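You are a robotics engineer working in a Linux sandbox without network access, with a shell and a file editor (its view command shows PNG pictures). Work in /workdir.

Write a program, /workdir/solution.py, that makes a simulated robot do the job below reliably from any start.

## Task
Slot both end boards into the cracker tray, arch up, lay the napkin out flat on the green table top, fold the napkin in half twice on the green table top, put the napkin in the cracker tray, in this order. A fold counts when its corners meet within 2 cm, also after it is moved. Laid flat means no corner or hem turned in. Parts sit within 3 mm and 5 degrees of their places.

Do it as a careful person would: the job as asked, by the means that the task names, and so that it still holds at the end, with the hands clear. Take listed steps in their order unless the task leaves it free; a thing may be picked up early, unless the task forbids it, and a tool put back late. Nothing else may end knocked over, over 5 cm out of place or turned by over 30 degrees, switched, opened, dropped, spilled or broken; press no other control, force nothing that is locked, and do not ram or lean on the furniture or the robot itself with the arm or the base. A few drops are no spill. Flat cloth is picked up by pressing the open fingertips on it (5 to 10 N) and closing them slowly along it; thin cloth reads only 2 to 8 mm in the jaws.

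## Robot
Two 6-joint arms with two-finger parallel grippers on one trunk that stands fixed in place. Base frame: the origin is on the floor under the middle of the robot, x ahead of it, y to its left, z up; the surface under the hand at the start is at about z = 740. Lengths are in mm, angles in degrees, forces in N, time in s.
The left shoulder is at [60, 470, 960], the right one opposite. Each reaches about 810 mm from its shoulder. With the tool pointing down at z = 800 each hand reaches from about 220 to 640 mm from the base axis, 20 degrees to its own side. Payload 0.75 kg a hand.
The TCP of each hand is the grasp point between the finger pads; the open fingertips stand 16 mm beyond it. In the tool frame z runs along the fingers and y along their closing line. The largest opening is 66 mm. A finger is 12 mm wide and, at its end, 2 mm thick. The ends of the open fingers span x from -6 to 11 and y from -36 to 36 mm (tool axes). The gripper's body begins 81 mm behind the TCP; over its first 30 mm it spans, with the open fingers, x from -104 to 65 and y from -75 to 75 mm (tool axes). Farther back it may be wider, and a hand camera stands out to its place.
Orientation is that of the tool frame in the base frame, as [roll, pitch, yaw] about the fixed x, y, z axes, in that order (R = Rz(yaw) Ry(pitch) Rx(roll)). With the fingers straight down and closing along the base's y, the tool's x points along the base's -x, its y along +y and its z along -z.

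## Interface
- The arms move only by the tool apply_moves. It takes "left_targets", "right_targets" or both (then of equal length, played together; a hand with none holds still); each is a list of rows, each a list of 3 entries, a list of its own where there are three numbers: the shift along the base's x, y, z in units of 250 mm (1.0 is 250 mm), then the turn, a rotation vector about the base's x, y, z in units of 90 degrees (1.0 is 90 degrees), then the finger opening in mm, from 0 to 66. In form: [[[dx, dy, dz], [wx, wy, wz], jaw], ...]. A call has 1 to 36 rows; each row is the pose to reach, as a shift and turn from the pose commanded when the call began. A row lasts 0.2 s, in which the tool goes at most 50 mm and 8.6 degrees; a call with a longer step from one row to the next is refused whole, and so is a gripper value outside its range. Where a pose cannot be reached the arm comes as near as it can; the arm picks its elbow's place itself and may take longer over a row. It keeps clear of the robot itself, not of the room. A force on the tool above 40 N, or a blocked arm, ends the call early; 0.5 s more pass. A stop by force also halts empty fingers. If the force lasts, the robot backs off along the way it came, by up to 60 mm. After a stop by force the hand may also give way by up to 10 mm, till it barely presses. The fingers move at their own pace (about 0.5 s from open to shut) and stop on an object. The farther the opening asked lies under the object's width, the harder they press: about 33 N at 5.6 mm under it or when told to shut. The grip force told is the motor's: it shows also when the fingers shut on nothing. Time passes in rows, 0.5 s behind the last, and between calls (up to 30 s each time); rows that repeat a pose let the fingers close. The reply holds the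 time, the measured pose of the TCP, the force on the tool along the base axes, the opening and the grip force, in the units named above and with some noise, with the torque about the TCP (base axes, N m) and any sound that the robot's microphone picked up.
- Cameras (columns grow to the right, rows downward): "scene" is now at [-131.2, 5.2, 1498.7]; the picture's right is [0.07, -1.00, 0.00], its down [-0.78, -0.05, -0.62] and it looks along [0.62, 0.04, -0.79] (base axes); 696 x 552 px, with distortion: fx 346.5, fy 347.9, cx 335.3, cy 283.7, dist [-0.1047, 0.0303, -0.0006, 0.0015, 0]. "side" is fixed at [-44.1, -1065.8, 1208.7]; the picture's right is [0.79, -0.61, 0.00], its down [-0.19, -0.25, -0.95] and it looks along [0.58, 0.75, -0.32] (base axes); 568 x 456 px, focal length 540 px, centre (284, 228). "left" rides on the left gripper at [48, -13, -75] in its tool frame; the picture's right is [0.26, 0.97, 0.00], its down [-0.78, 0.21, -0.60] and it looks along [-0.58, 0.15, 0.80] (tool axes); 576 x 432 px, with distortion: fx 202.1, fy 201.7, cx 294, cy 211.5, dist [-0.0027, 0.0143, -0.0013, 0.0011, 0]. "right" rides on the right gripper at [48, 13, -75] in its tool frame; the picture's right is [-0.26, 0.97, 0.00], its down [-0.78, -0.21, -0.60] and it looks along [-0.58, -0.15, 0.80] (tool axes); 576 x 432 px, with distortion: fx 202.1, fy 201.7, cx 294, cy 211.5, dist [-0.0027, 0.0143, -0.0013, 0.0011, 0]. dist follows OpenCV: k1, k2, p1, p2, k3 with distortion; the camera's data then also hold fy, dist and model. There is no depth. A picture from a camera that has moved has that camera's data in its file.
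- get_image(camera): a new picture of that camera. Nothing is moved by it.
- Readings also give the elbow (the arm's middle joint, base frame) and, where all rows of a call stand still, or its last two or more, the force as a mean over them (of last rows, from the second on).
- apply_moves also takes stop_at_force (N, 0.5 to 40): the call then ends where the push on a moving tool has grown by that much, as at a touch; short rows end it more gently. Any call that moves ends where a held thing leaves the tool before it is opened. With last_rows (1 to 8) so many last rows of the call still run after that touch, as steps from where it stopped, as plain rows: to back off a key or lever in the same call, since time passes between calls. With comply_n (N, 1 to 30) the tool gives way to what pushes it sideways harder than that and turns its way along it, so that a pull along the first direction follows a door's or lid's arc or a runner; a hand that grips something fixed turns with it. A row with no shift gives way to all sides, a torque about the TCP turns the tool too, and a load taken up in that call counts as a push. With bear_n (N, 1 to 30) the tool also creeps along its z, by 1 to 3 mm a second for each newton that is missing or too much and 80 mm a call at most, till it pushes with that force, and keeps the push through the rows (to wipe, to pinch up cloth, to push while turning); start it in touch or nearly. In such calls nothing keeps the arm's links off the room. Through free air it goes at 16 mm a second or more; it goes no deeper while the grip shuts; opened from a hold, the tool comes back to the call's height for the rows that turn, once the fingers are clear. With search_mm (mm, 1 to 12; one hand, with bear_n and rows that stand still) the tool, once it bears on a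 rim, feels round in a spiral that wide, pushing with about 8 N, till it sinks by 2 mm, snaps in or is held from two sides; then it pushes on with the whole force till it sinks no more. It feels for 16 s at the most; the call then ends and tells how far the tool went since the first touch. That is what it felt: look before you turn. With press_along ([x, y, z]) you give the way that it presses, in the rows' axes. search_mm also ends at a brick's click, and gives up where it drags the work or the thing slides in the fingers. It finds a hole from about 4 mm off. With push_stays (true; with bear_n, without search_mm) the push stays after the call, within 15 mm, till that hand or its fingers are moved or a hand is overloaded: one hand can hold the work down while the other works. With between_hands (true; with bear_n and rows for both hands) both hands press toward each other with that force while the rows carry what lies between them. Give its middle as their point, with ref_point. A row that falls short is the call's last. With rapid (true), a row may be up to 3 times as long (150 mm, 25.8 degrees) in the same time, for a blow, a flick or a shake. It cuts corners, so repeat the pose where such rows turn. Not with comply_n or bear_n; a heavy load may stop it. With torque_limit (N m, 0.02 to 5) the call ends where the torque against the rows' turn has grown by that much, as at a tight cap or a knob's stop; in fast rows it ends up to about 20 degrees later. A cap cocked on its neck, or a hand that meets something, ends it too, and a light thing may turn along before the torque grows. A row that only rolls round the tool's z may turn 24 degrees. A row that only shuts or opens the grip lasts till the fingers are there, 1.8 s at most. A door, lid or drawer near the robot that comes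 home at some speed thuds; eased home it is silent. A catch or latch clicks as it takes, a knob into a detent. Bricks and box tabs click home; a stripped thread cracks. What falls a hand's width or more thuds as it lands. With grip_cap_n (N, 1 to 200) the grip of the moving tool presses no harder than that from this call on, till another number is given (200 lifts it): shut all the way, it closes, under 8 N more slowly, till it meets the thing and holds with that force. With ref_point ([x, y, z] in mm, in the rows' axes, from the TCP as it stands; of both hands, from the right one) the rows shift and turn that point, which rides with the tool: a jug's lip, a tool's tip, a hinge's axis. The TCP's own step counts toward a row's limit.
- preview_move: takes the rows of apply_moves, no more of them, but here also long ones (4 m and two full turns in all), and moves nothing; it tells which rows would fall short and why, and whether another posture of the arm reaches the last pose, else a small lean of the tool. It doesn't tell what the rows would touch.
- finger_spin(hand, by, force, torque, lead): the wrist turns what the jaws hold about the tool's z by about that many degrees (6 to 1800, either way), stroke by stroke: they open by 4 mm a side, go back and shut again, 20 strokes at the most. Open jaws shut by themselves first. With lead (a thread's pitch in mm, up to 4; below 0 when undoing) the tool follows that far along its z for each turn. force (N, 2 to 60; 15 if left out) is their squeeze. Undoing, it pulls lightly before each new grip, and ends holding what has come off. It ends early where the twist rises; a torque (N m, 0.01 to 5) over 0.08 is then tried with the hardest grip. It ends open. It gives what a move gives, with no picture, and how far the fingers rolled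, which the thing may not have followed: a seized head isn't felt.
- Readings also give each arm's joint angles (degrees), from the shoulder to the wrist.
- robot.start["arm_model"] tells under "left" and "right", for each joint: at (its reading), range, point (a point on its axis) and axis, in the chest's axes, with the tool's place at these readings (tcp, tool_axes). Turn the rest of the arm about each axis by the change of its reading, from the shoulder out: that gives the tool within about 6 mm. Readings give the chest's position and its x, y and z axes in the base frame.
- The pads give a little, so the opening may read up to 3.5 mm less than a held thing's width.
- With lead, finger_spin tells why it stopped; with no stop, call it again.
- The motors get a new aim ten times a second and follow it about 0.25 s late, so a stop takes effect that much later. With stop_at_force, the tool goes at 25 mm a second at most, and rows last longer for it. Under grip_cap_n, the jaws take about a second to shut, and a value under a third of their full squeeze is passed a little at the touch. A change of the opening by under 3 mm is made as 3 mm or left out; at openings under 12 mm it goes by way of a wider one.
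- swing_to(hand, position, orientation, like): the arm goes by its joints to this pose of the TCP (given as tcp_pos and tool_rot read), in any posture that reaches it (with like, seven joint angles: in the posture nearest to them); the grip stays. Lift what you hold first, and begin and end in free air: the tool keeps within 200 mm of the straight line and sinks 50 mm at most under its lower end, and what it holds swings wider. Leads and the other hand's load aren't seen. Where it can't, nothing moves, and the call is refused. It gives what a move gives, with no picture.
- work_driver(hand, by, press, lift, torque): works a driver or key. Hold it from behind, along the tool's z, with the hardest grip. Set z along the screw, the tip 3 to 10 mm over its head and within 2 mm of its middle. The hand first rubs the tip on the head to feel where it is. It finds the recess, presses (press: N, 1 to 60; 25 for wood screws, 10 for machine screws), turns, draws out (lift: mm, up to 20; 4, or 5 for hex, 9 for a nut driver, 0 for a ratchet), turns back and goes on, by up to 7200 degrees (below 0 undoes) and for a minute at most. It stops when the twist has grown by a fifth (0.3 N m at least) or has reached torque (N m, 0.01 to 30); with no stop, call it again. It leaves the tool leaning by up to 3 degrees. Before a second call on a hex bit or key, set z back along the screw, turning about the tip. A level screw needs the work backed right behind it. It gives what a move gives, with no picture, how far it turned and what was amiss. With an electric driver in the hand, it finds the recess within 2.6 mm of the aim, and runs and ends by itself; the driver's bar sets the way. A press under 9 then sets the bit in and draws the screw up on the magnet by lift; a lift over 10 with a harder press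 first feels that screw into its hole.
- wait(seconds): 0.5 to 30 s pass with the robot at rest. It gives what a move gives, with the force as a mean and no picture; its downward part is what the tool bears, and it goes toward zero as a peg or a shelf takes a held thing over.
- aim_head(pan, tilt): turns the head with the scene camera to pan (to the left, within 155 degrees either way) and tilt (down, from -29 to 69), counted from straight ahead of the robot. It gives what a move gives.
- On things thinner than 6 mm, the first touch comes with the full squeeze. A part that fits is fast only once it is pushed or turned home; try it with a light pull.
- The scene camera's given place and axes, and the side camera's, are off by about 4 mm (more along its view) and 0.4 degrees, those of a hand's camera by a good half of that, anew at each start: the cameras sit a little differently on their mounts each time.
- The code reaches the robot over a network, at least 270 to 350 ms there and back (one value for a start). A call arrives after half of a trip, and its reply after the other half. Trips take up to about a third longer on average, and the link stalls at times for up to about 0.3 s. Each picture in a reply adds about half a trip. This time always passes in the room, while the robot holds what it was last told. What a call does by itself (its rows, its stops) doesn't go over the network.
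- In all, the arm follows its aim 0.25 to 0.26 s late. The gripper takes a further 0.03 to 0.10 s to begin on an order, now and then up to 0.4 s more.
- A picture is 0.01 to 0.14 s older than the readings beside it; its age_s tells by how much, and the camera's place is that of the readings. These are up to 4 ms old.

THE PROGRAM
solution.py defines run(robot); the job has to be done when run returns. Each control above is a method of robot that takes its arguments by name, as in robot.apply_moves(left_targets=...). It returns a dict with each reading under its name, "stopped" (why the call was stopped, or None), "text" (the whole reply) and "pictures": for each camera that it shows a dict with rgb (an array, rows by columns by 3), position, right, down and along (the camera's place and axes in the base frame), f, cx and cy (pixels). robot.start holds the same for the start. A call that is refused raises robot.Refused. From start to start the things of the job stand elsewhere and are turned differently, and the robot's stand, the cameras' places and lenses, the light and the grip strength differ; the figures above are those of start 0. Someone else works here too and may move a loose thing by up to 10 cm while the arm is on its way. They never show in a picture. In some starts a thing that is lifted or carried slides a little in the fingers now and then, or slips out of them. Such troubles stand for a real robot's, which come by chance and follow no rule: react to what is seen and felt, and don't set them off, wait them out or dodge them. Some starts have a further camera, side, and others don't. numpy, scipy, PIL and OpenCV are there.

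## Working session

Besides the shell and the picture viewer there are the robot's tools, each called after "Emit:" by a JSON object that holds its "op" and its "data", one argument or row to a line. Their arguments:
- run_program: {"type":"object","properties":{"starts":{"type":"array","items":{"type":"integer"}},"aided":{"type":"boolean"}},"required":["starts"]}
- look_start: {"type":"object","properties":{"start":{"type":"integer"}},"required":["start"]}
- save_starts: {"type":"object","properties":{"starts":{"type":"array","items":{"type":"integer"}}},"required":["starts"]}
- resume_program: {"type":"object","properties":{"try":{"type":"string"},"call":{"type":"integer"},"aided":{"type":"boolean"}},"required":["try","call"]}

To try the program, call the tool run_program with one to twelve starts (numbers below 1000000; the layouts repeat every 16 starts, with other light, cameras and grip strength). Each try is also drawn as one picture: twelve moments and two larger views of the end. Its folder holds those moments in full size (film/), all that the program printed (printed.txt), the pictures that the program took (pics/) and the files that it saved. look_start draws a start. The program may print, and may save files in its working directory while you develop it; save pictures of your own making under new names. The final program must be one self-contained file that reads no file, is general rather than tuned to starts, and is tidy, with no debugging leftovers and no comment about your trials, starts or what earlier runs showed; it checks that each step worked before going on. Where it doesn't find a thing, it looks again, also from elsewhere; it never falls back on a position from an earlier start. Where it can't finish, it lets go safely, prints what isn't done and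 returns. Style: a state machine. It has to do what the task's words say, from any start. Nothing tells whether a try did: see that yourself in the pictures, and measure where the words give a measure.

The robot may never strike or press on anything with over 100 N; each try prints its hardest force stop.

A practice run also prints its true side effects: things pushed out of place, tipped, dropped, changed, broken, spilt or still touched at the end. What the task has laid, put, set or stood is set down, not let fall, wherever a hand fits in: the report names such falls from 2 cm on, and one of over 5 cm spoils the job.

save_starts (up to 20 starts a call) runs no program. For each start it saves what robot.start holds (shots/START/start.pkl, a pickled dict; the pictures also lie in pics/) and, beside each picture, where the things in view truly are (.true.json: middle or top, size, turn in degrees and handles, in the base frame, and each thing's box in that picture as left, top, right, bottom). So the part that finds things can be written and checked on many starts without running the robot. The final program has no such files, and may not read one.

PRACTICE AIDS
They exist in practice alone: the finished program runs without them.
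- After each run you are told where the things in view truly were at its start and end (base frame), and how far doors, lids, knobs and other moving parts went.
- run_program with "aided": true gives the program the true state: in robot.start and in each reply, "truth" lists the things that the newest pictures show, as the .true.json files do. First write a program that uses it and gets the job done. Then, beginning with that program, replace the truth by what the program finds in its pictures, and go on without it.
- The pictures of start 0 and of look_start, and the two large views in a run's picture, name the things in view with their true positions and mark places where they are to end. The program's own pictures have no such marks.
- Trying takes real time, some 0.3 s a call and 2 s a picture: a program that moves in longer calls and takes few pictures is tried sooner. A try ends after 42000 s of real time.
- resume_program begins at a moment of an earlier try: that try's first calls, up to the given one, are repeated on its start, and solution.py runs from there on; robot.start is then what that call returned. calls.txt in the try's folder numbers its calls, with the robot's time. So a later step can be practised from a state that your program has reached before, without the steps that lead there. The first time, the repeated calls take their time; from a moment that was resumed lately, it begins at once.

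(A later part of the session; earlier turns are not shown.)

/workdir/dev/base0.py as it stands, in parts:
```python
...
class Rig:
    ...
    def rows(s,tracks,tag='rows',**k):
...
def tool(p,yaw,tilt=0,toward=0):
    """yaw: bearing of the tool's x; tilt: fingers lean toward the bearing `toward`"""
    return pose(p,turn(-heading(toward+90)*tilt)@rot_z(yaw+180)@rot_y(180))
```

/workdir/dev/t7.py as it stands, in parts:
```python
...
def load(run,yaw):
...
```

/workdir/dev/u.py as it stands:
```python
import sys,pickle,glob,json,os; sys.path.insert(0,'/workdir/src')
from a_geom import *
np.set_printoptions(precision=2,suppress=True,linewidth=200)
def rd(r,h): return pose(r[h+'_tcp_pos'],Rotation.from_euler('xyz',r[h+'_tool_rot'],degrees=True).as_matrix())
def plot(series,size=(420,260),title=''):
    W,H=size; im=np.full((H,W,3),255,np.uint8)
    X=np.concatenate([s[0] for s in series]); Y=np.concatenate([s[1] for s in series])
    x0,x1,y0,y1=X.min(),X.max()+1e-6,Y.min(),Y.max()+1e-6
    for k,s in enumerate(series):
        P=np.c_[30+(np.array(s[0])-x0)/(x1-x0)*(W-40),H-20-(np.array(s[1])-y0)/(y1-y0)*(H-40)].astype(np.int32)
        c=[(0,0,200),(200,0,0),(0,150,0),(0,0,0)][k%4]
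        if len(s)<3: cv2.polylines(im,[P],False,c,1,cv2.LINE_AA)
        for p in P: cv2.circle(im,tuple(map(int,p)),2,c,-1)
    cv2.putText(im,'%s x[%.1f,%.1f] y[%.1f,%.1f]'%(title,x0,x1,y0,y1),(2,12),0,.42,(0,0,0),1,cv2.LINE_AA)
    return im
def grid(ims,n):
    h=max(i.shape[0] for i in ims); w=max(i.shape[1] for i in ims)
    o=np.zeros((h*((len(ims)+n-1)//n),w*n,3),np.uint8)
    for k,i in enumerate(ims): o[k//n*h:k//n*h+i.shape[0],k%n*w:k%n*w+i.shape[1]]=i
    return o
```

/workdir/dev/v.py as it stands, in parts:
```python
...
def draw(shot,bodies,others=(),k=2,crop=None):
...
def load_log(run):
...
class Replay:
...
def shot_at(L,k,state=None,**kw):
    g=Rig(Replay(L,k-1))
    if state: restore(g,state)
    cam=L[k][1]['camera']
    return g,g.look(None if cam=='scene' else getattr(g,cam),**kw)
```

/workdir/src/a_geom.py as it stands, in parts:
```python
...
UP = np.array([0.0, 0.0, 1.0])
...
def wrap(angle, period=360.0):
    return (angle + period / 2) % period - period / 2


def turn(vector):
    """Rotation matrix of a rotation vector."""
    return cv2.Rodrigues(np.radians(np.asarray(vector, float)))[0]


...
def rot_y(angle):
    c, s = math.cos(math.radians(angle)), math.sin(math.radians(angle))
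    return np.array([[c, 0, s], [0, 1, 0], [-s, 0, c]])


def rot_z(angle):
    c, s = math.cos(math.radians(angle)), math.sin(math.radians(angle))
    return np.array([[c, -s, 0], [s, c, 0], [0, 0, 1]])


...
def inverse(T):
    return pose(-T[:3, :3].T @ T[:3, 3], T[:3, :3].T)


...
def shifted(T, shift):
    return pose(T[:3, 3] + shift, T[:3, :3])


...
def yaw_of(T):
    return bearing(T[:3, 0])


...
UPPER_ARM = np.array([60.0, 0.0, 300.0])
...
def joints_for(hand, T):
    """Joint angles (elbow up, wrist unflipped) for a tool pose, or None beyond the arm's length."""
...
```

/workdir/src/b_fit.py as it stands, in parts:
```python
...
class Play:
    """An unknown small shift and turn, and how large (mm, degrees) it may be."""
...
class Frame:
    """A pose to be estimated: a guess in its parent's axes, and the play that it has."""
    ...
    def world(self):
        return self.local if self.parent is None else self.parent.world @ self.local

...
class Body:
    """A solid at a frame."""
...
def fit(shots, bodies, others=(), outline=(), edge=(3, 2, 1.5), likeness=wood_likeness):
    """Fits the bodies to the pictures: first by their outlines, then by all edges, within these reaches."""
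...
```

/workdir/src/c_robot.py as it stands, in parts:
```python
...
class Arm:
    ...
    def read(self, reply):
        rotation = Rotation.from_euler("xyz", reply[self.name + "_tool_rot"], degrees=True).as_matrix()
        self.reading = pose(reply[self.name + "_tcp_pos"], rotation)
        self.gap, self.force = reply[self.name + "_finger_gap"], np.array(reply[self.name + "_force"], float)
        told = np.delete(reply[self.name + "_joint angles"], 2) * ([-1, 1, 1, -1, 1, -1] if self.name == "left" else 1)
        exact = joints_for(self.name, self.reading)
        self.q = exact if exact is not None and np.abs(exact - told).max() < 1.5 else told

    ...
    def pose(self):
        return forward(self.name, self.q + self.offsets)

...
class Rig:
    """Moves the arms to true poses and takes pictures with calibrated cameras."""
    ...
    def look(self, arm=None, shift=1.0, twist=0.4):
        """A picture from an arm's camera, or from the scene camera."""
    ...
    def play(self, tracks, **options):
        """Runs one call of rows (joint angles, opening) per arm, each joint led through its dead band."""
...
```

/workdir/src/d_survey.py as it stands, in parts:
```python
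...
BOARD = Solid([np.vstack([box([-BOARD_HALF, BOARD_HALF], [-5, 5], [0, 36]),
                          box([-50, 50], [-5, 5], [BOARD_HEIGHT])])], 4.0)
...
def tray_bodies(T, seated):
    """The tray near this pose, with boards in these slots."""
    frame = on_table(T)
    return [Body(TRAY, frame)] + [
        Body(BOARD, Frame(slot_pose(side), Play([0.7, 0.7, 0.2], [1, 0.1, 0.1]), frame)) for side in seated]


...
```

```bash
cd /workdir; sed -n '/fetch_board/,$p' runs/017_start1/dev.txt | cut -c1-330 | head -42
```

```text
[16 t36 r83] ===== fetch_board
[17 t36 r87] survey [ 453.2 -189.2] 13.7 [('crack', [449.0, -191.0, 761.0], -166.0, 0), ('end b', [701.0, -272.0, 775.0], -118.0, 0), ('end b', [740.0, -292.0, 775.0], -118.0, 0)]
[20 t45 r108] watch [[89.0, 87.0, 68.0], [84.0, 93.0, 62.0]] drift [ 0.2  0.3 -0.3] [0.  0.1 0.1]
[20 t45 r108]    fit [([724.5, -280.1, 740.0], -117.6), ([705.3, -270.1, 746.0], -117.5), ([744.3, -290.2, 746.0], -117.6)] [] true [('crack', [449.0, -191.0, 761.0], -166.0, 0), ('end b', [701.0, -272.0, 775.0], -118.0, 0), ('end b', [740.0, -292.0, 775.0], -118.0, 0)]
[21 t49 r112] go err [-3.  -2.8 -8.6] [-0.4  0.7  0.1] F [1.5 0.3 2.6] gap 33.0
[24 t52 r119] took gap 9.0 F [ 8.8  1.9 -0.4] [16.8 -0.  40.4] [('crack', [449.0, -191.0, 761.0], -166.0, 0), ('end b', [699.0, -271.0, 775.0], -118.0, 4), ('end b', [740.0, -292.0, 775.0], -118.0, 0)]
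[24 t52 r120] plan pull 0.0 0.0
[26 t56 r131] lifted 9.0 [('crack', [449.0, -191.0, 761.0], -166.0, 0), ('end b', [705.0, -269.0, 863.0], -117.0, 5), ('end b', [737.0, -291.0, 775.0], -118.0, 0)]
[26 t56 r131] ===== seat_board
[30 t70 r180] watch [[13.0, 30.0], [91.0, 0.0]] drift [-0.3 -0.6 -0.3] [-0.   0.1 -0.1]
[30 t70 r180]    fit [([424.7, -194.9, 740.0], 16.4), ([421.0, -74.9, 805.3], -166.0)] [array([-0.3,  0.2, -1.3,  0. , -1.3, -0.3])] true [('crack', [420.0, -198.0, 761.0], -164.0, 0), ('end b', [422.0, -73.0, 817.0], -165.0, 4), ('end b', [737.0, -291.0, 775.0], -118.0, 0)]
[30 t70 r180] SETBACK in seat the tray is not where it was
[30 t70 r180] SETBACK in seat_board the tray is not where it was
[30 t70 r180] ===== seat_board
[31 t70 r184] survey [ 424.  -196.2] 16.3 [('crack', [420.0, -198.0, 761.0], -164.0, 0), ('end b', [422.0, -73.0, 817.0], -165.0, 4), ('end b', [737.0, -291.0, 775.0], -118.0, 0)]
[34 t73 r196] watch [[59.0, 38.0], [88.0, 0.0]] drift [ 0.3 -0.6  0.2] [-0.  -0.1 -0.2]
[34 t73 r196]    fit [([423.5, -194.7, 740.0], 16.1), ([393.1, -89.4, 799.9], -163.8)] [array([-0.8,  0.2, -0.4, -0. , -0.2,  0.1])] true [('crack', [420.0, -198.0, 761.0], -164.0, 0), ('end b', [394.0, -87.0, 811.0], -163.0, 0), ('end b', [737.0, -291.0, 775.0], -118.0, 0)]
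[35 t76 r201] go err [ 1.4 -3.4 -1.4] [-0.3 -0.2 -0.5] F [-4.2 -4.3  2.6] gap 9.0
[38 t82 r220] go err [ 1.5  6.1 10.4] [ 0.7 -0.9  0.4] F [-3.2 -4.1 14.4] gap 9.0
[39 t84 r227] go err [ 2.8  6.6 19.6] [ 1.6 -1.9  0.7] F [-6.3 -7.7 28.2] gap 9.2
[41 t88 r241] SETBACK in seat the board did not go into its slot
[41 t88 r241] SETBACK in seat_board the board did not go into its slot
[41 t88 r241] ===== seat_board
[42 t88 r245] survey [ 423.7 -196.4] 16.4 [('crack', [419.0, -198.0, 761.0], -164.0, 0), ('end b', [390.0, -82.0, 825.0], -163.0, 8), ('end b', [737.0, -291.0, 775.0], -118.0, 0)]
[45 t90 r258] watch [[58.0, 51.0], [88.0, 19.0]] drift [ 0.1 -0.5  0. ] [ 0.  -0.  -0.2]
[45 t90 r258]    fit [([422.8, -194.9, 740.0], 16.7), ([390.5, -87.6, 800.5], -163.4)] [array([ 0.4,  0. , -3.4, -0.2, -0.6,  0.4])] true [('crack', [419.0, -198.0, 761.0], -164.0, 0), ('end b', [394.0, -85.0, 819.0], -163.0, 10), ('end b', [737.0, -291.0, 775.0], -118.0, 0)]
[46 t93 r265] go err [-1.3 -3.7 -3.1] [-0.7  0.2  0.1] F [-1.7 -4.7 -0.3] gap 9.0
[48 t98 r284] go err [3.  1.2 8. ] [ 0.7 -0.7 -0.4] F [-0.5 -3.3 10.4] gap 9.0
[49 t100 r289] go err [ 4.5  3.2 17.4] [ 1.1 -1.7 -0. ] F [-6.3 -9.6 25.6] gap 9.2
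[51 t103 r301] SETBACK in seat the board did not go into its slot
[51 t103 r301] SETBACK in seat_board the board did not go into its slot
[51 t103 r301] ===== seat_board
[52 t103 r304] survey [ 423.5 -195.7] 16.4 [('crack', [419.0, -197.0, 761.0], -163.0, 0), ('end b', [388.0, -83.0, 828.0], -164.0, 8), ('end b', [737.0, -291.0, 775.0], -118.0, 0)]
[55 t106 r313] watch [[56.0, 59.0], [88.0, 11.0]] drift [ 0.2 -0.3  0.3] [ 0.1 -0.1 -0.2]
[55 t106 r313]    fit [([422.6, -194.9, 740.0], 16.6), ([389.2, -82.8, 800.4], -163.8)] [array([-0.9,  0.3, -4.3, -0.2, -0.5, -0.3])] true [('crack', [419.0, -197.0, 761.0], -163.0, 0), ('end b', [390.0, -81.0, 821.0], -164.0, 9), ('end b', [737.0, -291.0, 775.0], -118.0, 0)]
[56 t108 r317] go err [ 0.  -1.2 -1.3] [-0.2  0.2 -0.3] F [-3.2 -4.5 -0.2] gap 9.0
[59 t114 r333] go err [-0.4  0.2  3. ] [ 0.5 -0.2  0.2] F [-0.4  0.4  8.7] gap 9.0
[60 t116 r337] go err [ 2.1  2.6 12.5] [ 1.  -1.1  0.3] F [-7.8 -8.2 21. ] gap 9.0
[62 t120 r347] SETBACK in seat the board did not go into its slot
[62 t120 r347] SETBACK in seat_board the board did not go into its slot
[62 t120 r347] ===== seat_board
[63 t120 r349] survey [ 422.4 -194.5] 17.0 [('crack', [418.0, -196.0, 761.0], -163.0, 0), ('end b', [387.0, -83.0, 827.0], -164.0, 8), ('end b', [737.0, -291.0, 775.0], -118.0, 0)]
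```

```bash
cd /workdir && sed -n '/seat_board/,$p' runs/017_start4/dev.txt | cut -c1-330 | head -40; cat runs/017_start4/calls.txt | sed -n 44,62p | cut -c1-200
```

```text
[26 t54 r135] ===== seat_board
[29 t62 r165] watch [[92.0, 76.0], [69.0, 88.0]] drift [-0.1  0.3 -0.6] [-0.2  0.1 -0.2]
[29 t62 r165]    fit [([357.3, -260.1, 740.0], 93.5), ([242.2, -269.3, 824.6], 93.1)] [array([ 0. , -0.1, -0.5,  0.2, -0.2,  0.1])] true [('crack', [351.0, -256.0, 761.0], -87.0, 0), ('end b', [238.0, -265.0, 854.0], 93.0, 5), ('end b', [606.0, -149.0, 775.0], -111.0, 0)]
[32 t65 r175] watch [[97.0, 91.0], [66.0, 71.0]] drift [-0.  -0.  -0.3] [-0.2  0.1  0.1]
[32 t65 r175]    fit [([357.3, -259.6, 740.0], 93.8), ([242.1, -267.2, 800.7], 94.1)] [array([ 0. , -0. , -1.4,  0.4, -1. ,  0.1])] true [('crack', [351.0, -256.0, 761.0], -87.0, 0), ('end b', [236.0, -264.0, 832.0], 94.0, 0), ('end b', [606.0, -149.0, 775.0], -111.0, 0)]
[33 t67 r181] go err [ 0.7 -0.8  0.3] [ 0.  -0.1 -0.4] F [ 2.1  3.8 -1.5] gap 9.3
[35 t72 r194] go err [ 0.2 -0.9 -1.3] [-0.2  0.3  0.3] F [-2.2 -3.8 -0.7] gap 9.3
[36 t73 r200] go err [ 0.7  0.6 -1.3] [ 0.1 -0.1  0.1] F [-0.4 -2.7  2.1] gap 9.3
[39 t75 r214] watch [[95.0, 81.0], [75.0, 68.0]] drift [-0.1 -0.1 -0.7] [0.1 0.2 0.1]
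[39 t75 r214]    fit [([357.4, -258.6, 740.0], 93.7), ([242.7, -265.6, 747.6], 94.0)] [array([ 0.5,  0.1,  2.8, -0.2, -0.1, -0.1])] true [('crack', [352.0, -256.0, 761.0], -86.0, 0), ('end b', [237.0, -263.0, 777.0], 94.0, 0), ('end b', [606.0, -149.0, 775.0], -111.0, 0)]
[41 t79 r222] seated [('crack', [352.0, -256.0, 761.0], -86.0, 0), ('end b', [237.0, -263.0, 777.0], 94.0, 0), ('end b', [606.0, -149.0, 775.0], -111.0, 0)]
[41 t79 r222] ===== fetch_board
[43 t84 r233] survey [ 357.7 -258.9] 93.6 [('crack', [352.0, -256.0, 761.0], -86.0, 0), ('end b', [237.0, -263.0, 777.0], 94.0, 0), ('end b', [606.0, -149.0, 775.0], -111.0, 0)]
[46 t91 r255] watch [[93.0, 82.0], [100.0, 69.0]] drift [-0.  -0.5 -1. ] [-0.4 -0.3  0.2]
[46 t91 r255]    fit [([591.2, -142.6, 740.0], -110.3), ([611.6, -150.4, 746.0], -110.4)] [] true [('crack', [352.0, -256.0, 761.0], -86.0, 0), ('end b', [237.0, -263.0, 777.0], 94.0, 0), ('end b', [606.0, -149.0, 775.0], -111.0, 0)]
[47 t94 r263] go err [ -3.7  -1.6 -12.7] [-0.5  1.1 -0.5] F [1.2 1.5 2.2] gap 30.3
[50 t98 r277] took gap 9.3 F [ 8.7  2.9 -0.4] [ 3.3 -0.  38. ] [('crack', [352.0, -256.0, 761.0], -86.0, 0), ('end b', [237.0, -263.0, 777.0], 94.0, 0), ('end b', [605.0, -149.0, 775.0], -110.0, 0)]
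[50 t98 r278] plan pull 0.0 0.0
[52 t101 r288] lifted 9.3 [('crack', [352.0, -256.0, 761.0], -86.0, 0), ('end b', [237.0, -263.0, 777.0], 94.0, 0), ('end b', [609.0, -149.0, 859.0], -110.0, 0)]
[52 t101 r288] ===== seat_board
[56 t110 r325] watch [[4.0, 0.0, 27.0], [16.0, 25.0, 15.0]] drift [-0.3 -0.  -0.2] [ 0.1  0.  -0.1]
[56 t110 r325]    fit [([355.3, -255.6, 740.0], 90.6), ([239.6, -256.9, 748.0], 90.6), ([470.2, -251.3, 802.7], 93.6)] [array([ 1.6,  0.2, -2.2,  0.1, -1.8, -0.4])] true [('crack', [336.0, -381.0, 761.0], -109.0, 0), ('end b', [228.0, -342.0, 777.0], 71.0, 0), ('end b', [465.0, -250.0, 835.0], 93.0, 19)]
[56 t110 r325] SETBACK in seat the tray is not where it was
[56 t110 r325] SETBACK in seat_board the tray is not where it was
[56 t110 r325] ===== seat_board
[57 t110 r329] SETBACK in survey the tray is not to be seen
[57 t110 r329] SETBACK in seat_board the tray is not to be seen
[57 t110 r329] ===== seat_board
[58 t110 r335] SETBACK in survey the tray is not to be seen
[58 t110 r335] SETBACK in seat_board the tray is not to be seen
[58 t110 r335] ===== seat_board
[59 t110 r341] SETBACK in survey the tray is not to be seen
[59 t110 r341] SETBACK in seat_board the tray is not to be seen
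[59 t110 r341] ===== seat_board
[60 t110 r347] SETBACK in survey the tray is not to be seen
[60 t110 r347] SETBACK in seat_board the tray is not to be seen
44 91.0 s apply_moves
45 91.3 s get_image
46 91.8 s get_image
47 94.0 s apply_moves
48 95.1 s apply_moves
49 96.1 s apply_moves
50 97.6 s apply_moves
51 99.5 s apply_moves
52 101.1 s apply_moves
53 109.1 s apply_moves
54 110.2 s apply_moves
55 110.5 s get_image
56 111.0 s get_image
57 111.7 s get_image
58 112.8 s get_image
59 113.9 s get_image
60 115.2 s get_image
```

```bash
cd /workdir/dev && cat > t20.py <<'E'
from v import *
L=load_log(sys.argv[1])
for k in map(int,sys.argv[2:]):
    n,a,r,_=L[k]; print('---',k,n,{x:y for x,y in a.items() if 'targets' not in x})
    p=[e[2] for e in L[:k] if 'left_tcp_pos' in e[2]][-1]
    for h in ('left','right'):
        if h+'_targets' in a:
            P=rd(p,h); rows=a[h+'_targets']; print(h,'from',P[:3,3],np.delete(p[h+'_joint angles'],2),len(rows),'rows')
            for row in rows[::max(len(rows)//8,1)]+rows[-1:]:
                T=pose(P[:3,3]+np.array(row[0])*250,turn(np.array(row[1])*90)@P[:3,:3]); print('   ',T[:3,3].round(),joints_for(h,T))
            print(' at',rd(r,h)[:3,3],np.delete(r[h+'_joint angles'],2))
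    print(r['text'][:500] if 'text' in r else r)
E
python3 t20.py 017_start4 53 54 47
```

```text
--- 53 apply_moves {}
right from [ 612.8 -158.8  873.3] [ 21.6  51.3  50.1  29.4  61.6 122.2] 36 rows
    [ 615. -158.  881.] [ 21.57  51.08  49.06  29.25  62.15 122.46]
    [ 586. -159.  864.] [ 23.84  49.78  52.49  23.3   65.25 102.15]
    [ 565. -166.  855.] [25.59 48.44 55.02 17.6  68.27 82.24]
    [ 545. -175.  849.] [27.34 47.08 57.6  11.93 71.25 62.3 ]
    [ 526. -187.  846.] [29.06 45.71 60.21  6.3  74.2  42.35]
    [ 509. -200.  845.] [30.77 44.34 62.8   0.71 77.17 22.38]
    [ 494. -214.  847.] [32.46 42.98 65.36 -4.84 80.18  2.4 ]
    [ 481. -228.  852.] [ 34.14  41.65  67.86 -10.36  83.24 -17.58]
    [ 469. -242.  860.] [ 35.81  40.34  70.29 -15.86  86.38 -37.57]
    [ 461. -252.  868.] [ 37.07  39.38  72.07 -19.99  88.77 -52.56]
 at [ 466.5 -254.2  883.7] [ 36.6  42.8  64.  -20.5  97.9 -55.8]
time: 109.1
left_tcp_pos: [266.8, 476.8, 1083.1]
left_tool_rot: [179.6, -0.1, -179.6]
left_force: [-0.1, -1.4, 1.0]
left_ft_torque: [0.01, -0.02, 0.0]
left_finger_gap: 66.0
left_grasp_force: 0.2
left_joint angles: [-1.5, -28.5, 0.0, 112.6, -0.4, 96.0, -1.1]
left_elbow: [-30.9, 468.2, 1252.0]
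right_tcp_pos: [466.5, -254.2, 883.7]
right_tool_rot: [170.0, -30.5, -83.3]
right_force: [5.9, 5.7, -3.1]
right_ft_torque: [0.1, -0.05, -0.04]
right_finger_gap: 9.3
right_grasp_force: 26.7
right_joint angles
--- 54 apply_moves {}
right from [ 466.5 -254.2  883.7] [ 36.6  42.8  64.  -20.5  97.9 -55.8] 1 rows
    [ 465. -257.  838.] [ 36.28  42.41  72.74 -19.94  85.58 -50.76]
    [ 465. -257.  838.] [ 36.28  42.41  72.74 -19.94  85.58 -50.76]
 at [ 461.8 -256.2  840.6] [ 36.6  42.2  72.8 -20.   86.3 -51.6]
time: 110.2
left_tcp_pos: [266.8, 476.8, 1083.1]
left_tool_rot: [179.6, -0.1, -179.6]
left_force: [0.4, -0.5, -0.1]
left_ft_torque: [0.01, 0.02, 0.0]
left_finger_gap: 66.0
left_grasp_force: 0.1
left_joint angles: [-1.5, -28.5, 0.0, 112.6, -0.4, 96.0, -1.1]
left_elbow: [-30.9, 468.2, 1252.0]
right_tcp_pos: [461.8, -256.2, 840.6]
right_tool_rot: [173.9, -28.1, -85.2]
right_force: [5.1, 4.6, 0.2]
right_ft_torque: [-0.24, 0.04, 0.01]
right_finger_gap: 9.3
right_grasp_force: 26.9
right_joint angles: 
--- 47 apply_moves {}
right from [ 604.2 -160.6  827.6] [ 22.2  53.4  54.1  28.8  57.4 121. ] 5 rows
    [ 609. -164.  812.] [ 21.29  54.85  54.88  31.59  55.07 118.61]
    [ 609. -164.  803.] [ 21.3   55.75  55.12  31.98  54.05 117.96]
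    [ 609. -164.  793.] [ 21.31  56.69  55.28  32.38  53.08 117.32]
    [ 609. -164.  783.] [ 21.31  57.67  55.34  32.78  52.15 116.69]
    [ 609. -164.  783.] [ 21.31  57.67  55.34  32.78  52.15 116.69]
    [ 609. -164.  783.] [ 21.31  57.67  55.34  32.78  52.15 116.69]
 at [ 606.7 -161.   783.3] [ 21.7  57.4  55.8  32.7  51.7 117. ]
time: 94.0
left_tcp_pos: [266.9, 476.8, 1083.0]
left_tool_rot: [179.6, -0.1, -179.6]
left_force: [-0.3, 0.0, -0.3]
left_ft_torque: [-0.01, 0.0, 0.02]
left_finger_gap: 66.0
left_grasp_force: 0.0
left_joint angles: [-1.4, -28.5, 0.0, 112.6, -0.4, 96.0, -1.2]
left_elbow: [-30.9, 468.2, 1252.0]
right_tcp_pos: [606.7, -161.0, 783.3]
right_tool_rot: [-175.0, -31.3, 66.0]
right_force: [1.2, 1.5, 2.2]
right_ft_torque: [-0.06, 0.09, 0.03]
right_finger_gap: 30.3
right_grasp_force: 0.1
right_joint angles: 
```

View /workdir/runs/017_start4/film.png

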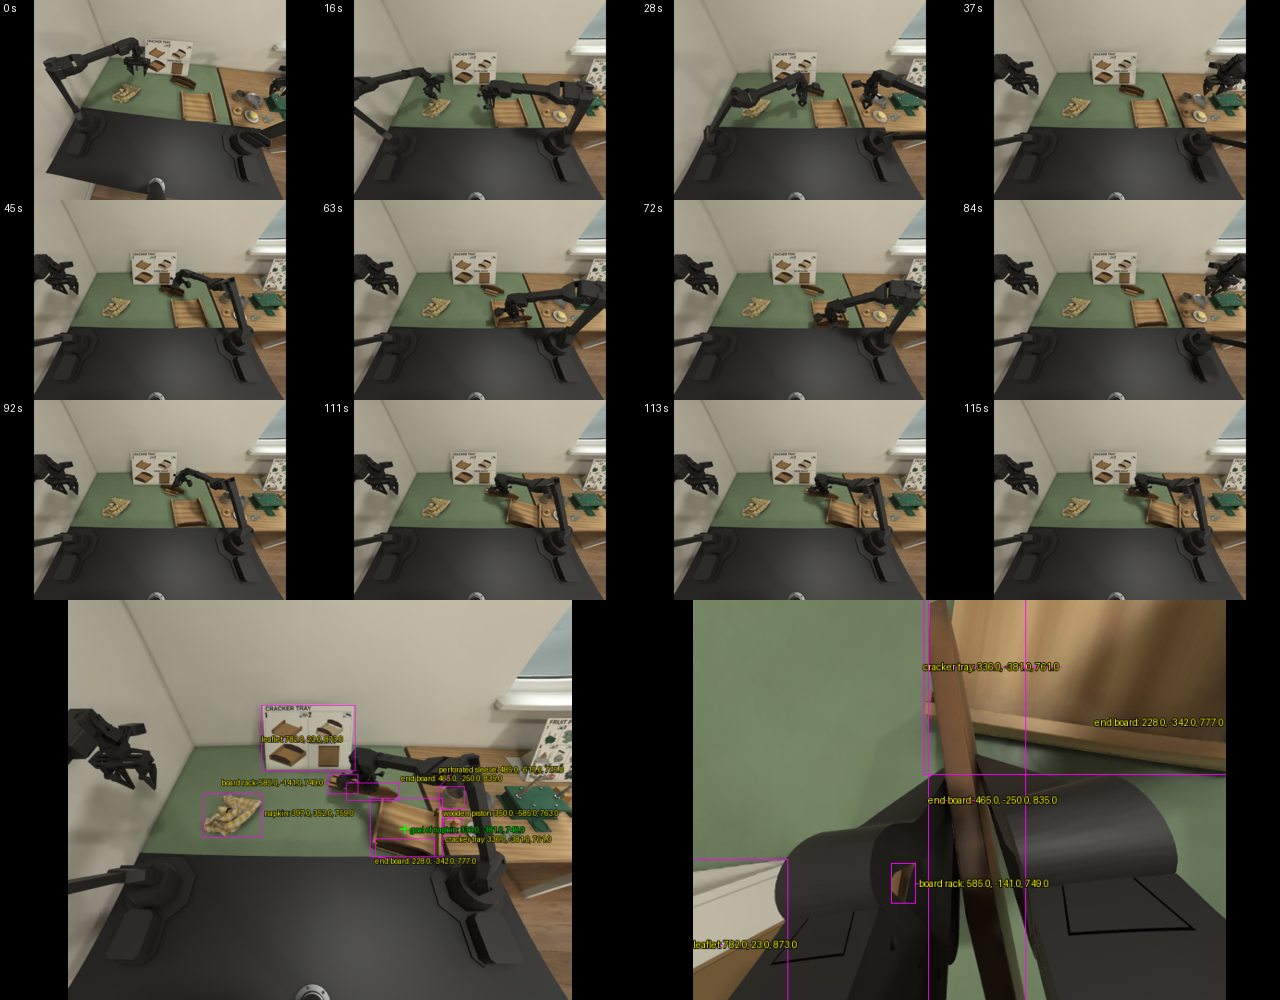

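```bash
cd /workdir/dev && cat > t21.py <<'E'
from v import *
run,k,st=sys.argv[1],int(sys.argv[2]),sys.argv[3]
L=load_log(run); d=glob.glob(f'/workdir/runs/{run}*')[0]; S=pickle.load(open(d+f'/state_{st}.pkl','rb'))
g,close=shot_at(L,k,d+f'/state_{st}.pkl',shift=float(sys.argv[4]),twist=float(sys.argv[5])); wide=g.look()
tr=[t for t in L[k][2]['truth'] if t['name']=='cracker tray' and 'centre' in t][0]
T=S['tray']; T=pose(np.array(tr['centre'])+[4,2,0],rot_z(yaw_of(T)+wrap(tr['yaw']-yaw_of(T),180)))
tray=tray_bodies(T,S['vars']['seated']); b=Body(BOARD,Frame(inverse(S['grip']),Play([4,.3,4],[.4,3,.4]),close.hand))
print(fit([close,wide],tray+[b],outline=(9,5)),close.hand.play.change,b.frame.play.change,tray[0].frame.world[:3,3],b.frame.world[:3,3],tr)
cv2.imwrite('/workdir/v/a.png',grid([draw(close,tray+[b])[:700],draw(wide,tray+[b],k=3,crop=30)],2))
E
python3 t21.py 017_start1 33 30 1.5 0.5; cat > t22.py <<'E'
from v import *
for run in sys.argv[1:]:
  L=load_log(run); h='right'; C=rd(L[0][2],h); C[:3,:3]=rot_y(180); prev=Rig(Replay(L)).right.q; out=[]
  for k,(n,a,r,_) in enumerate(L):
    if n!='apply_moves' or h+'_targets' not in a: continue
    if r.get('stopped') or 'bear_n' in a: break
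    Q=[joints_for(h,pose(C[:3,3]+np.array(w[0])*250,turn(np.array(w[1])*90)@C[:3,:3])) for w in a[h+'_targets']]
    w=a[h+'_targets'][-1]; Q=[joints_for(h,C)]+Q; C=pose(C[:3,3]+np.array(w[0])*250,turn(np.array(w[1])*90)@C[:3,:3])
    q=Rig(Replay(L,k)).right.q; Q=np.array(Q)
    dq=np.array([ (lambda x:x[-1]-(x[::-1][np.argmax(np.r_[np.diff(x[::-1])*np.sign((np.diff(x[::-1])[np.abs(np.diff(x[::-1]))>1e-3][:1].tolist() or [1])[0])<-1e-3,True])]))(Q[:,j]) for j in range(6)])
    print(k,'lead',Q[-1]-q,'last stroke',dq.round(1),'z',C[2,3].round())
E
python3 t22.py 017_start4
```

```text
[[0.59 0.36]
 [0.87 0.  ]] [ 0.15  0.63 -0.03 -0.15  0.06  0.11] [-0.77  0.19 -0.35 -0.05 -0.26  0.07] [ 423.51 -194.73  740.  ] [393.02 -89.32 799.9 ] {'name': 'cracker tray', 'centre': [420.0, -198.0, 761.0], 'size': [250.0, 256.0, 42.0], 'yaw': -164.0, 'tilt': 0, 'foot_top_z': [740.0, 782.0]}
1 lead [ 0.85 -1.51  1.71 -0.28 -1.18  0.51] last stroke [ 22.7 -30.2  12.5  -0.6  16.4  22.3] z 1080.0
4 lead [ 0.89 -0.4   0.54 -0.31 -1.93  0.92] last stroke [ 45.6  16.3  -5.1   2.7 -17.9  44.9] z 1036.0
7 lead [ 0.66  0.13 -0.65 -0.06 -0.63  0.67] last stroke [ 28.1  31.4 -19.7  -8.5 -13.7 117.2] z 937.0
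9 lead [ 0.28 -0.6   0.32  0.08 -0.79 -0.14] last stroke [-61.3 -17.9  24.3  31.3  12.5 -67.4] z 955.0
12 lead [ 0.61 -0.99  1.44  0.04 -1.57 -0.44] last stroke [  12.8  -19.6   12.9  -24.4   10.4 -123.3] z 979.0
15 lead [ 0.1  -1.25  0.78 -0.23 -1.42  0.44] last stroke [-25.5 -10.1 -12.8  -0.9   8.6  28.5] z 1081.0
18 lead [ 0.31 -0.26  0.52  0.2  -0.91 -0.15] last stroke [ 40.9  78.1   4.2  18.8 -34.3  -2. ] z 826.0
21 lead [ 0.02  0.04  0.14  0.26 -0.79 -0.44] last stroke [ 0.   4.4  1.8  2.3 -4.9 -2. ] z 782.0
22 lead [ 0.57 -1.26 -0.7   0.1  -0.49 -0.55] last stroke [ 0.7 -1.3 -1.   0.   0.1 -0.3] z 801.0
23 lead [ 0.58 -1.78 -0.6  -0.19 -0.55 -0.32] last stroke [ 0.1 -1.  -0.2 -0.4  0.3 -0.1] z 812.0
24 lead [ 0.53 -1.61 -0.63 -0.11 -0.47 -0.35] last stroke [0. 0. 0. 0. 0. 0.] z 812.0
25 lead [ 0.53 -2.04 -0.39 -0.1  -0.66  0.05] last stroke [ 0.  -1.9 -0.8 -0.6  2.4  1.1] z 834.0
26 lead [ 0.5  -2.23 -0.1  -0.31 -0.9   0.49] last stroke [-0.  -4.4 -4.9 -1.3  8.6  2.8] z 902.0
27 lead [ 0.45  0.66  0.56 -0.32 -1.77  0.47] last stroke [ -0.    4.4  67.8 -26.6  -5.4   1.6] z 861.0
30 lead [ 0.4  -0.34  0.77 -0.28 -1.97  0.63] last stroke [ 0.6  0.1  4.7 -1.2 -8.9  2.5] z 843.0
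33 lead [ 0.03 -0.42  0.77  0.02 -2.07  0.01] last stroke [-1.2 -0.7  1.9  1.2 -3.8 -0.8] z 837.0
34 lead [ 0.4   0.3   0.54  0.11 -1.77 -0.15] last stroke [ 0.6  0.7 -0.  -0.  -0.  -0.2] z 834.0
35 lead [ 0.62  0.46 -0.26 -0.43 -1.5   0.87] last stroke [ 2.3  4.9 -3.3 -2.7  2.5  3.2] z 810.0
36 lead [ 0.64  0.55 -0.06 -0.33 -1.56  0.9 ] last stroke [ 0.2  1.7  0.3 -0.3 -2.1  1.2] z 799.0
```

View /workdir/v/a.png

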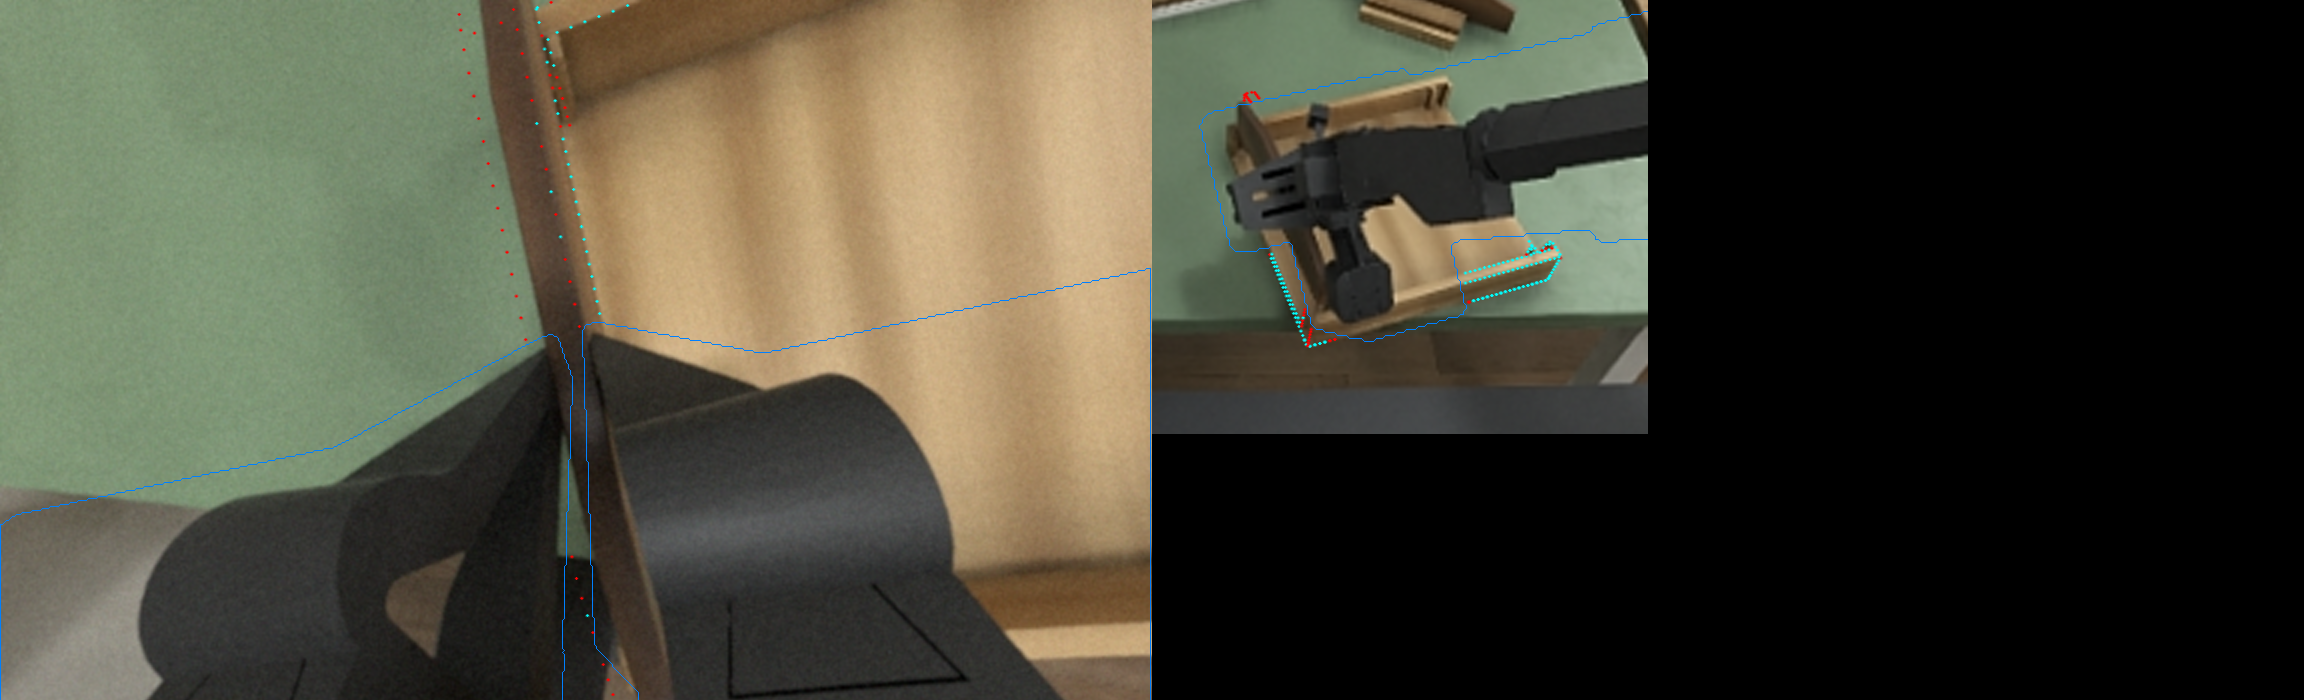

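```bash
cd /workdir/dev && cat > t23.py <<'E'
from v import *
np.set_printoptions(precision=3)
D=[]
dirs=sorted(glob.glob('/workdir/runs/006*')+glob.glob('/workdir/runs/017*'))
for ri,d in enumerate(dirs):
  L=pickle.load(open(d+'/log.pkl','rb'))
  for hi,h in enumerate(('left','right')):
    C=rd(L[0][2],h); C[:3,:3]=rot_y(180); st=np.zeros(6); lastQ=joints_for(h,C)
    for k,(n,a,r,_) in enumerate(L):
        if n!='apply_moves' or h+'_targets' not in a: continue
        if 'refused' in r or r.get('stopped') or 'bear_n' in a or r[h+'_finger_gap']<20 or 'short' in r['text']: break
        P=[pose(C[:3,3]+np.array(w[0])*250,turn(np.array(w[1])*90)@C[:3,:3]) for w in a[h+'_targets']]
        for T in P:
            Q=joints_for(h,T); st=np.clip(st+Q-lastQ,-2,2); lastQ=Q
        C=P[-1]; q=joints_for(h,rd(r,h)); D.append((2*ri+hi,h,C.copy(),q,st.copy(),np.abs(joints_for(h,P[-1])-joints_for(h,P[max(len(P)-2,0)]))))
print(len(D))
n=2*len(dirs)
def tq(h,q):
    e=(rot_y(q[1])@UPPER_ARM)[0]; w=(rot_y(q[1]+q[2])@(UP*300))[0]; t=(rot_y(q[1]+q[2])@rot_z(q[3])@rot_y(q[4])@(UP*200))[0]
    return np.array([0,(e+0.6*w+0.2*t)/500,(w+0.3*t)/300,0,abs(t)/200,0])
def res(x):
    off=x[:3*n].reshape(n,3); p=x[3*n:].reshape(4,6); out=[]
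    for i,h,C,q,st,v in D:
        lead=joints_for(h,shifted(C,off[i]))-q; t=tq(h,q); s=np.sign(st)
        out.append((lead-s*(p[0]+p[1]*np.abs(t))-p[2]*t-p[3]*s*v/5)*(np.abs(st)>1.9))
    return np.r_[np.ravel(out),0.02*x[3*n:],0.01*x[:3*n]]
f=optimize.least_squares(res,np.zeros(3*n+24),loss='soft_l1',f_scale=.15,max_nfev=12)
print(f.x[3*n:].reshape(4,6)); print(np.sqrt((f.fun[:6*len(D)].reshape(-1,6)**2).mean(0))); print(f.x[:3*n].reshape(n,3).round(0).T)
E
python3 t23.py
```

```text
164
[[ 0.244  0.339  0.711  0.068 -0.037  0.279]
 [-0.     0.661 -0.178 -0.     0.677  0.   ]
 [-0.    -1.723 -0.553 -0.    -0.066 -0.   ]
 [-0.184  0.295  0.119 -0.544  0.204 -8.172]]
[0.211 0.262 0.278 0.167 0.35  0.292]
[[ 1.  0.  1.  2.  1.  1.  1.  1.  1.  2.  1.  2.  1.  1.  1.  1.  1. -1.  1.  1.  1.  1. -0.  1.]
 [-0. -1. -1. -2. -1. -1. -1. -2.  1. -2.  1. -2.  1. -0. -0. -2.  0. -2. -2. -1.  0. -2. -0. -2.]
 [ 9.  8.  8.  8.  7.  7.  9. 11.  9.  7.  8.  7.  9.  7.  9.  7.  9.  7.  8. 11.  9.  7.  9.  7.]]
```

```bash
cd /workdir/dev && python3 - <<'E'
s=open('t23.py').read()
a=s.index('def tq'); 
s=s[:a]+'''
def levers(h,q):
    up=rot_y(q[1]); fo=up@rot_y(q[2]); wr=fo@rot_z(q[3]); tool=wr@rot_y(q[4]); full=tool@rot_z(q[5])
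    e=(up@UPPER_ARM)[0]; w=300*fo[0,2]; v=200*tool[:,2]
    return e,w,v[0],np.cross(v,[0,0,-1])@fo[:,2],np.cross(v,[0,0,-1])@wr[:,1]
X=np.array([levers(h,q) for i,h,C,q,st,v in D])/300
S=np.array([np.sign(d[4])*(np.abs(d[4])>1.9) for d in D])
def model(p):
    t2=X[:,0]+p[0]*X[:,1]+p[1]*X[:,2]; t3=X[:,1]+p[2]*X[:,2]
    T=np.c_[0*t2,t2,t3,X[:,3],X[:,4],0*t2]; a,b,c=p[3:].reshape(3,6)
    return S*(a+b*np.abs(T))+c*T
def res(x):
    off=x[:3*n].reshape(n,3)
    lead=np.array([joints_for(h,shifted(C,off[i]))-q for i,h,C,q,st,v in D])
    return np.r_[((lead-model(x[3*n:]))*np.abs(S)).ravel(),0.02*x[3*n:],0.003*x[:3*n]]
x0=np.zeros(3*n+21); x0[3*n:3*n+3]=.6,.2,.3
f=optimize.least_squares(res,x0,loss='soft_l1',f_scale=.15,max_nfev=15)
print(f.x[3*n:3*n+3],f.x[3*n+3:].reshape(3,6)); r=f.fun[:6*len(D)].reshape(-1,6); print(np.sqrt((r**2).mean(0))); print(f.x[:3*n].reshape(n,3).round(0).T)
for i in range(1,n,2):
    m=np.array([d[0]==i for d in D]); print(i,(r[m]*S[m]).sum(0)/np.maximum(np.abs(S[m]).sum(0),1))
'''
open('t23.py','w').write(s)
E
python3 t23.py
```

```text
164
[ 5.793  1.712 -0.34 ] [[ 0.264  1.91  -0.031  0.111 -0.692  0.338]
 [ 0.    -0.257  0.653 -0.79   3.281 -0.   ]
 [ 0.    -0.093 -0.055 -0.714 -2.608  0.   ]]
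[0.198 0.251 0.316 0.188 0.728 0.3  ]
[[ 1.  0.  1.  1.  0.  1.  2.  2.  1.  1.  1.  1.  1.  1.  1.  1.  0. -1.  1.  0.  1.  1. -0.  1.]
 [-0. -1. -1. -2. -1. -0. -1. -2.  0. -2.  1. -2.  1. -0. -0. -2. -1. -2. -2. -1. -0. -2. -0. -1.]
 [ 6.  5.  5.  5.  5.  4.  5.  7.  5.  5.  5.  4.  6.  4.  6.  4.  5.  4.  5.  8.  5.  5.  5.  5.]]
1 [ 0.024  0.055  0.047  0.036 -0.075  0.042]
3 [-0.047  0.042 -0.015 -0.038  0.098  0.09 ]
5 [-0.125  0.113 -0.029 -0.123 -0.004  0.027]
7 [-0.053  0.075  0.076 -0.001 -0.135  0.047]
9 [ 0.057  0.001 -0.087  0.019  0.089  0.09 ]
11 [ 0.078  0.098  0.078 -0.22  -0.009 -0.149]
13 [-0.075 -0.014 -0.093 -0.133 -0.013 -0.086]
15 [-0.013  0.041 -0.063 -0.123  0.007  0.147]
17 [ 0.081  0.106 -0.125 -0.003  0.004 -0.068]
19 [ 0.072  0.147 -0.01  -0.169  0.012 -0.006]
21 [ 0.027 -0.093 -0.248 -0.078  0.195  0.004]
23 [-0.075  0.002 -0.103 -0.034  0.432  0.071]
```

```bash
cd /workdir/dev && python3 - <<'E'
s=open('t23.py').read()
a=s.index('def model'); 
s=s[:a]+'''
lead0=np.array([joints_for(h,C)-q for i,h,C,q,st,v in D])
Jq=np.array([[(joints_for(h,shifted(C,e))-joints_for(h,C)) for e in np.eye(3)] for i,h,C,q,st,v in D])
for k1,k2,k3 in [(.55,.2,.35),(.7,.3,.45),(.4,.1,.25),(.85,.4,.5)]:
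    T=np.c_[0*X[:,0],X[:,0]+k1*X[:,1]+k2*X[:,2],X[:,1]+k3*X[:,2],X[:,3],X[:,4],0*X[:,0]]
    A=[];b=[];J=[]
    for m,d in enumerate(D):
        for j in range(6):
            if S[m,j]==0: continue
            row=np.zeros(3*n+18); row[3*d[0]:3*d[0]+3]=-Jq[m,:,j]; row[3*n+j]=S[m,j]; row[3*n+6+j]=S[m,j]*abs(T[m,j]); row[3*n+12+j]=T[m,j]
            A.append(row); b.append(lead0[m,j]); J.append(j)
    A=np.array(A);b=np.array(b);J=np.array(J);w=np.ones(len(b))
    for _ in range(8):
        x=np.linalg.solve(A.T@(A*w[:,None])+1e-5*np.eye(A.shape[1]),A.T@(w*b)); r=b-A@x; w=1/(1+(r/.25)**2)
    print(k1,x[3*n:].reshape(3,6),'\\n rms',[round(np.sqrt((r[J==j]**2).mean()),2) for j in range(6)],[round(np.median(np.abs(r[J==j])),2) for j in range(6)],x[:3*n].reshape(n,3).mean(0))
print(T.min(0),T.max(0))
'''
open('t23.py','w').write(s)
E
python3 t23.py
```

```text
164
0.55 [[ 0.223  0.35   1.003  0.105  0.004  0.235]
 [ 0.     0.43  -0.48  -1.017  2.083  0.   ]
 [ 0.    -1.092 -0.701 -0.488  1.314  0.   ]] 
 rms [np.float64(0.22), np.float64(0.28), np.float64(0.33), np.float64(0.19), np.float64(0.38), np.float64(0.31)] [np.float64(0.11), np.float64(0.17), np.float64(0.13), np.float64(0.09), np.float64(0.17), np.float64(0.17)] [ 1.343 -0.934  8.825]
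0.7 [[ 0.231  0.2    1.283  0.106  0.017  0.238]
 [ 0.     0.488 -0.767 -1.032  1.888  0.   ]
 [ 0.    -0.983 -0.683 -0.495  1.174  0.   ]] 
 rms [np.float64(0.21), np.float64(0.26), np.float64(0.32), np.float64(0.19), np.float64(0.38), np.float64(0.32)] [np.float64(0.11), np.float64(0.17), np.float64(0.12), np.float64(0.08), np.float64(0.17), np.float64(0.17)] [ 1.167 -0.932  8.852]
0.4 [[ 0.213  0.531  0.411  0.103 -0.016  0.232]
 [ 0.     0.237  0.125 -1.     2.377  0.   ]
 [ 0.    -1.134 -0.723 -0.48   1.514  0.   ]] 
 rms [np.float64(0.22), np.float64(0.31), np.float64(0.33), np.float64(0.19), np.float64(0.38), np.float64(0.31)] [np.float64(0.11), np.float64(0.18), np.float64(0.13), np.float64(0.09), np.float64(0.17), np.float64(0.16)] [ 1.576 -0.942  8.768]
0.85 [[ 0.237  0.107  1.37   0.106  0.023  0.241]
 [ 0.     0.464 -0.857 -1.041  1.788  0.   ]
 [ 0.    -0.857 -0.667 -0.502  1.095  0.   ]] 
 rms [np.float64(0.21), np.float64(0.25), np.float64(0.32), np.float64(0.2), np.float64(0.38), np.float64(0.32)] [np.float64(0.11), np.float64(0.16), np.float64(0.12), np.float64(0.09), np.float64(0.16), np.float64(0.17)] [ 1.056 -0.933  8.858]
[ 0.     0.538  0.493 -0.301 -0.17   0.   ] [0.    1.901 1.11  0.186 0.379 0.   ]
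```

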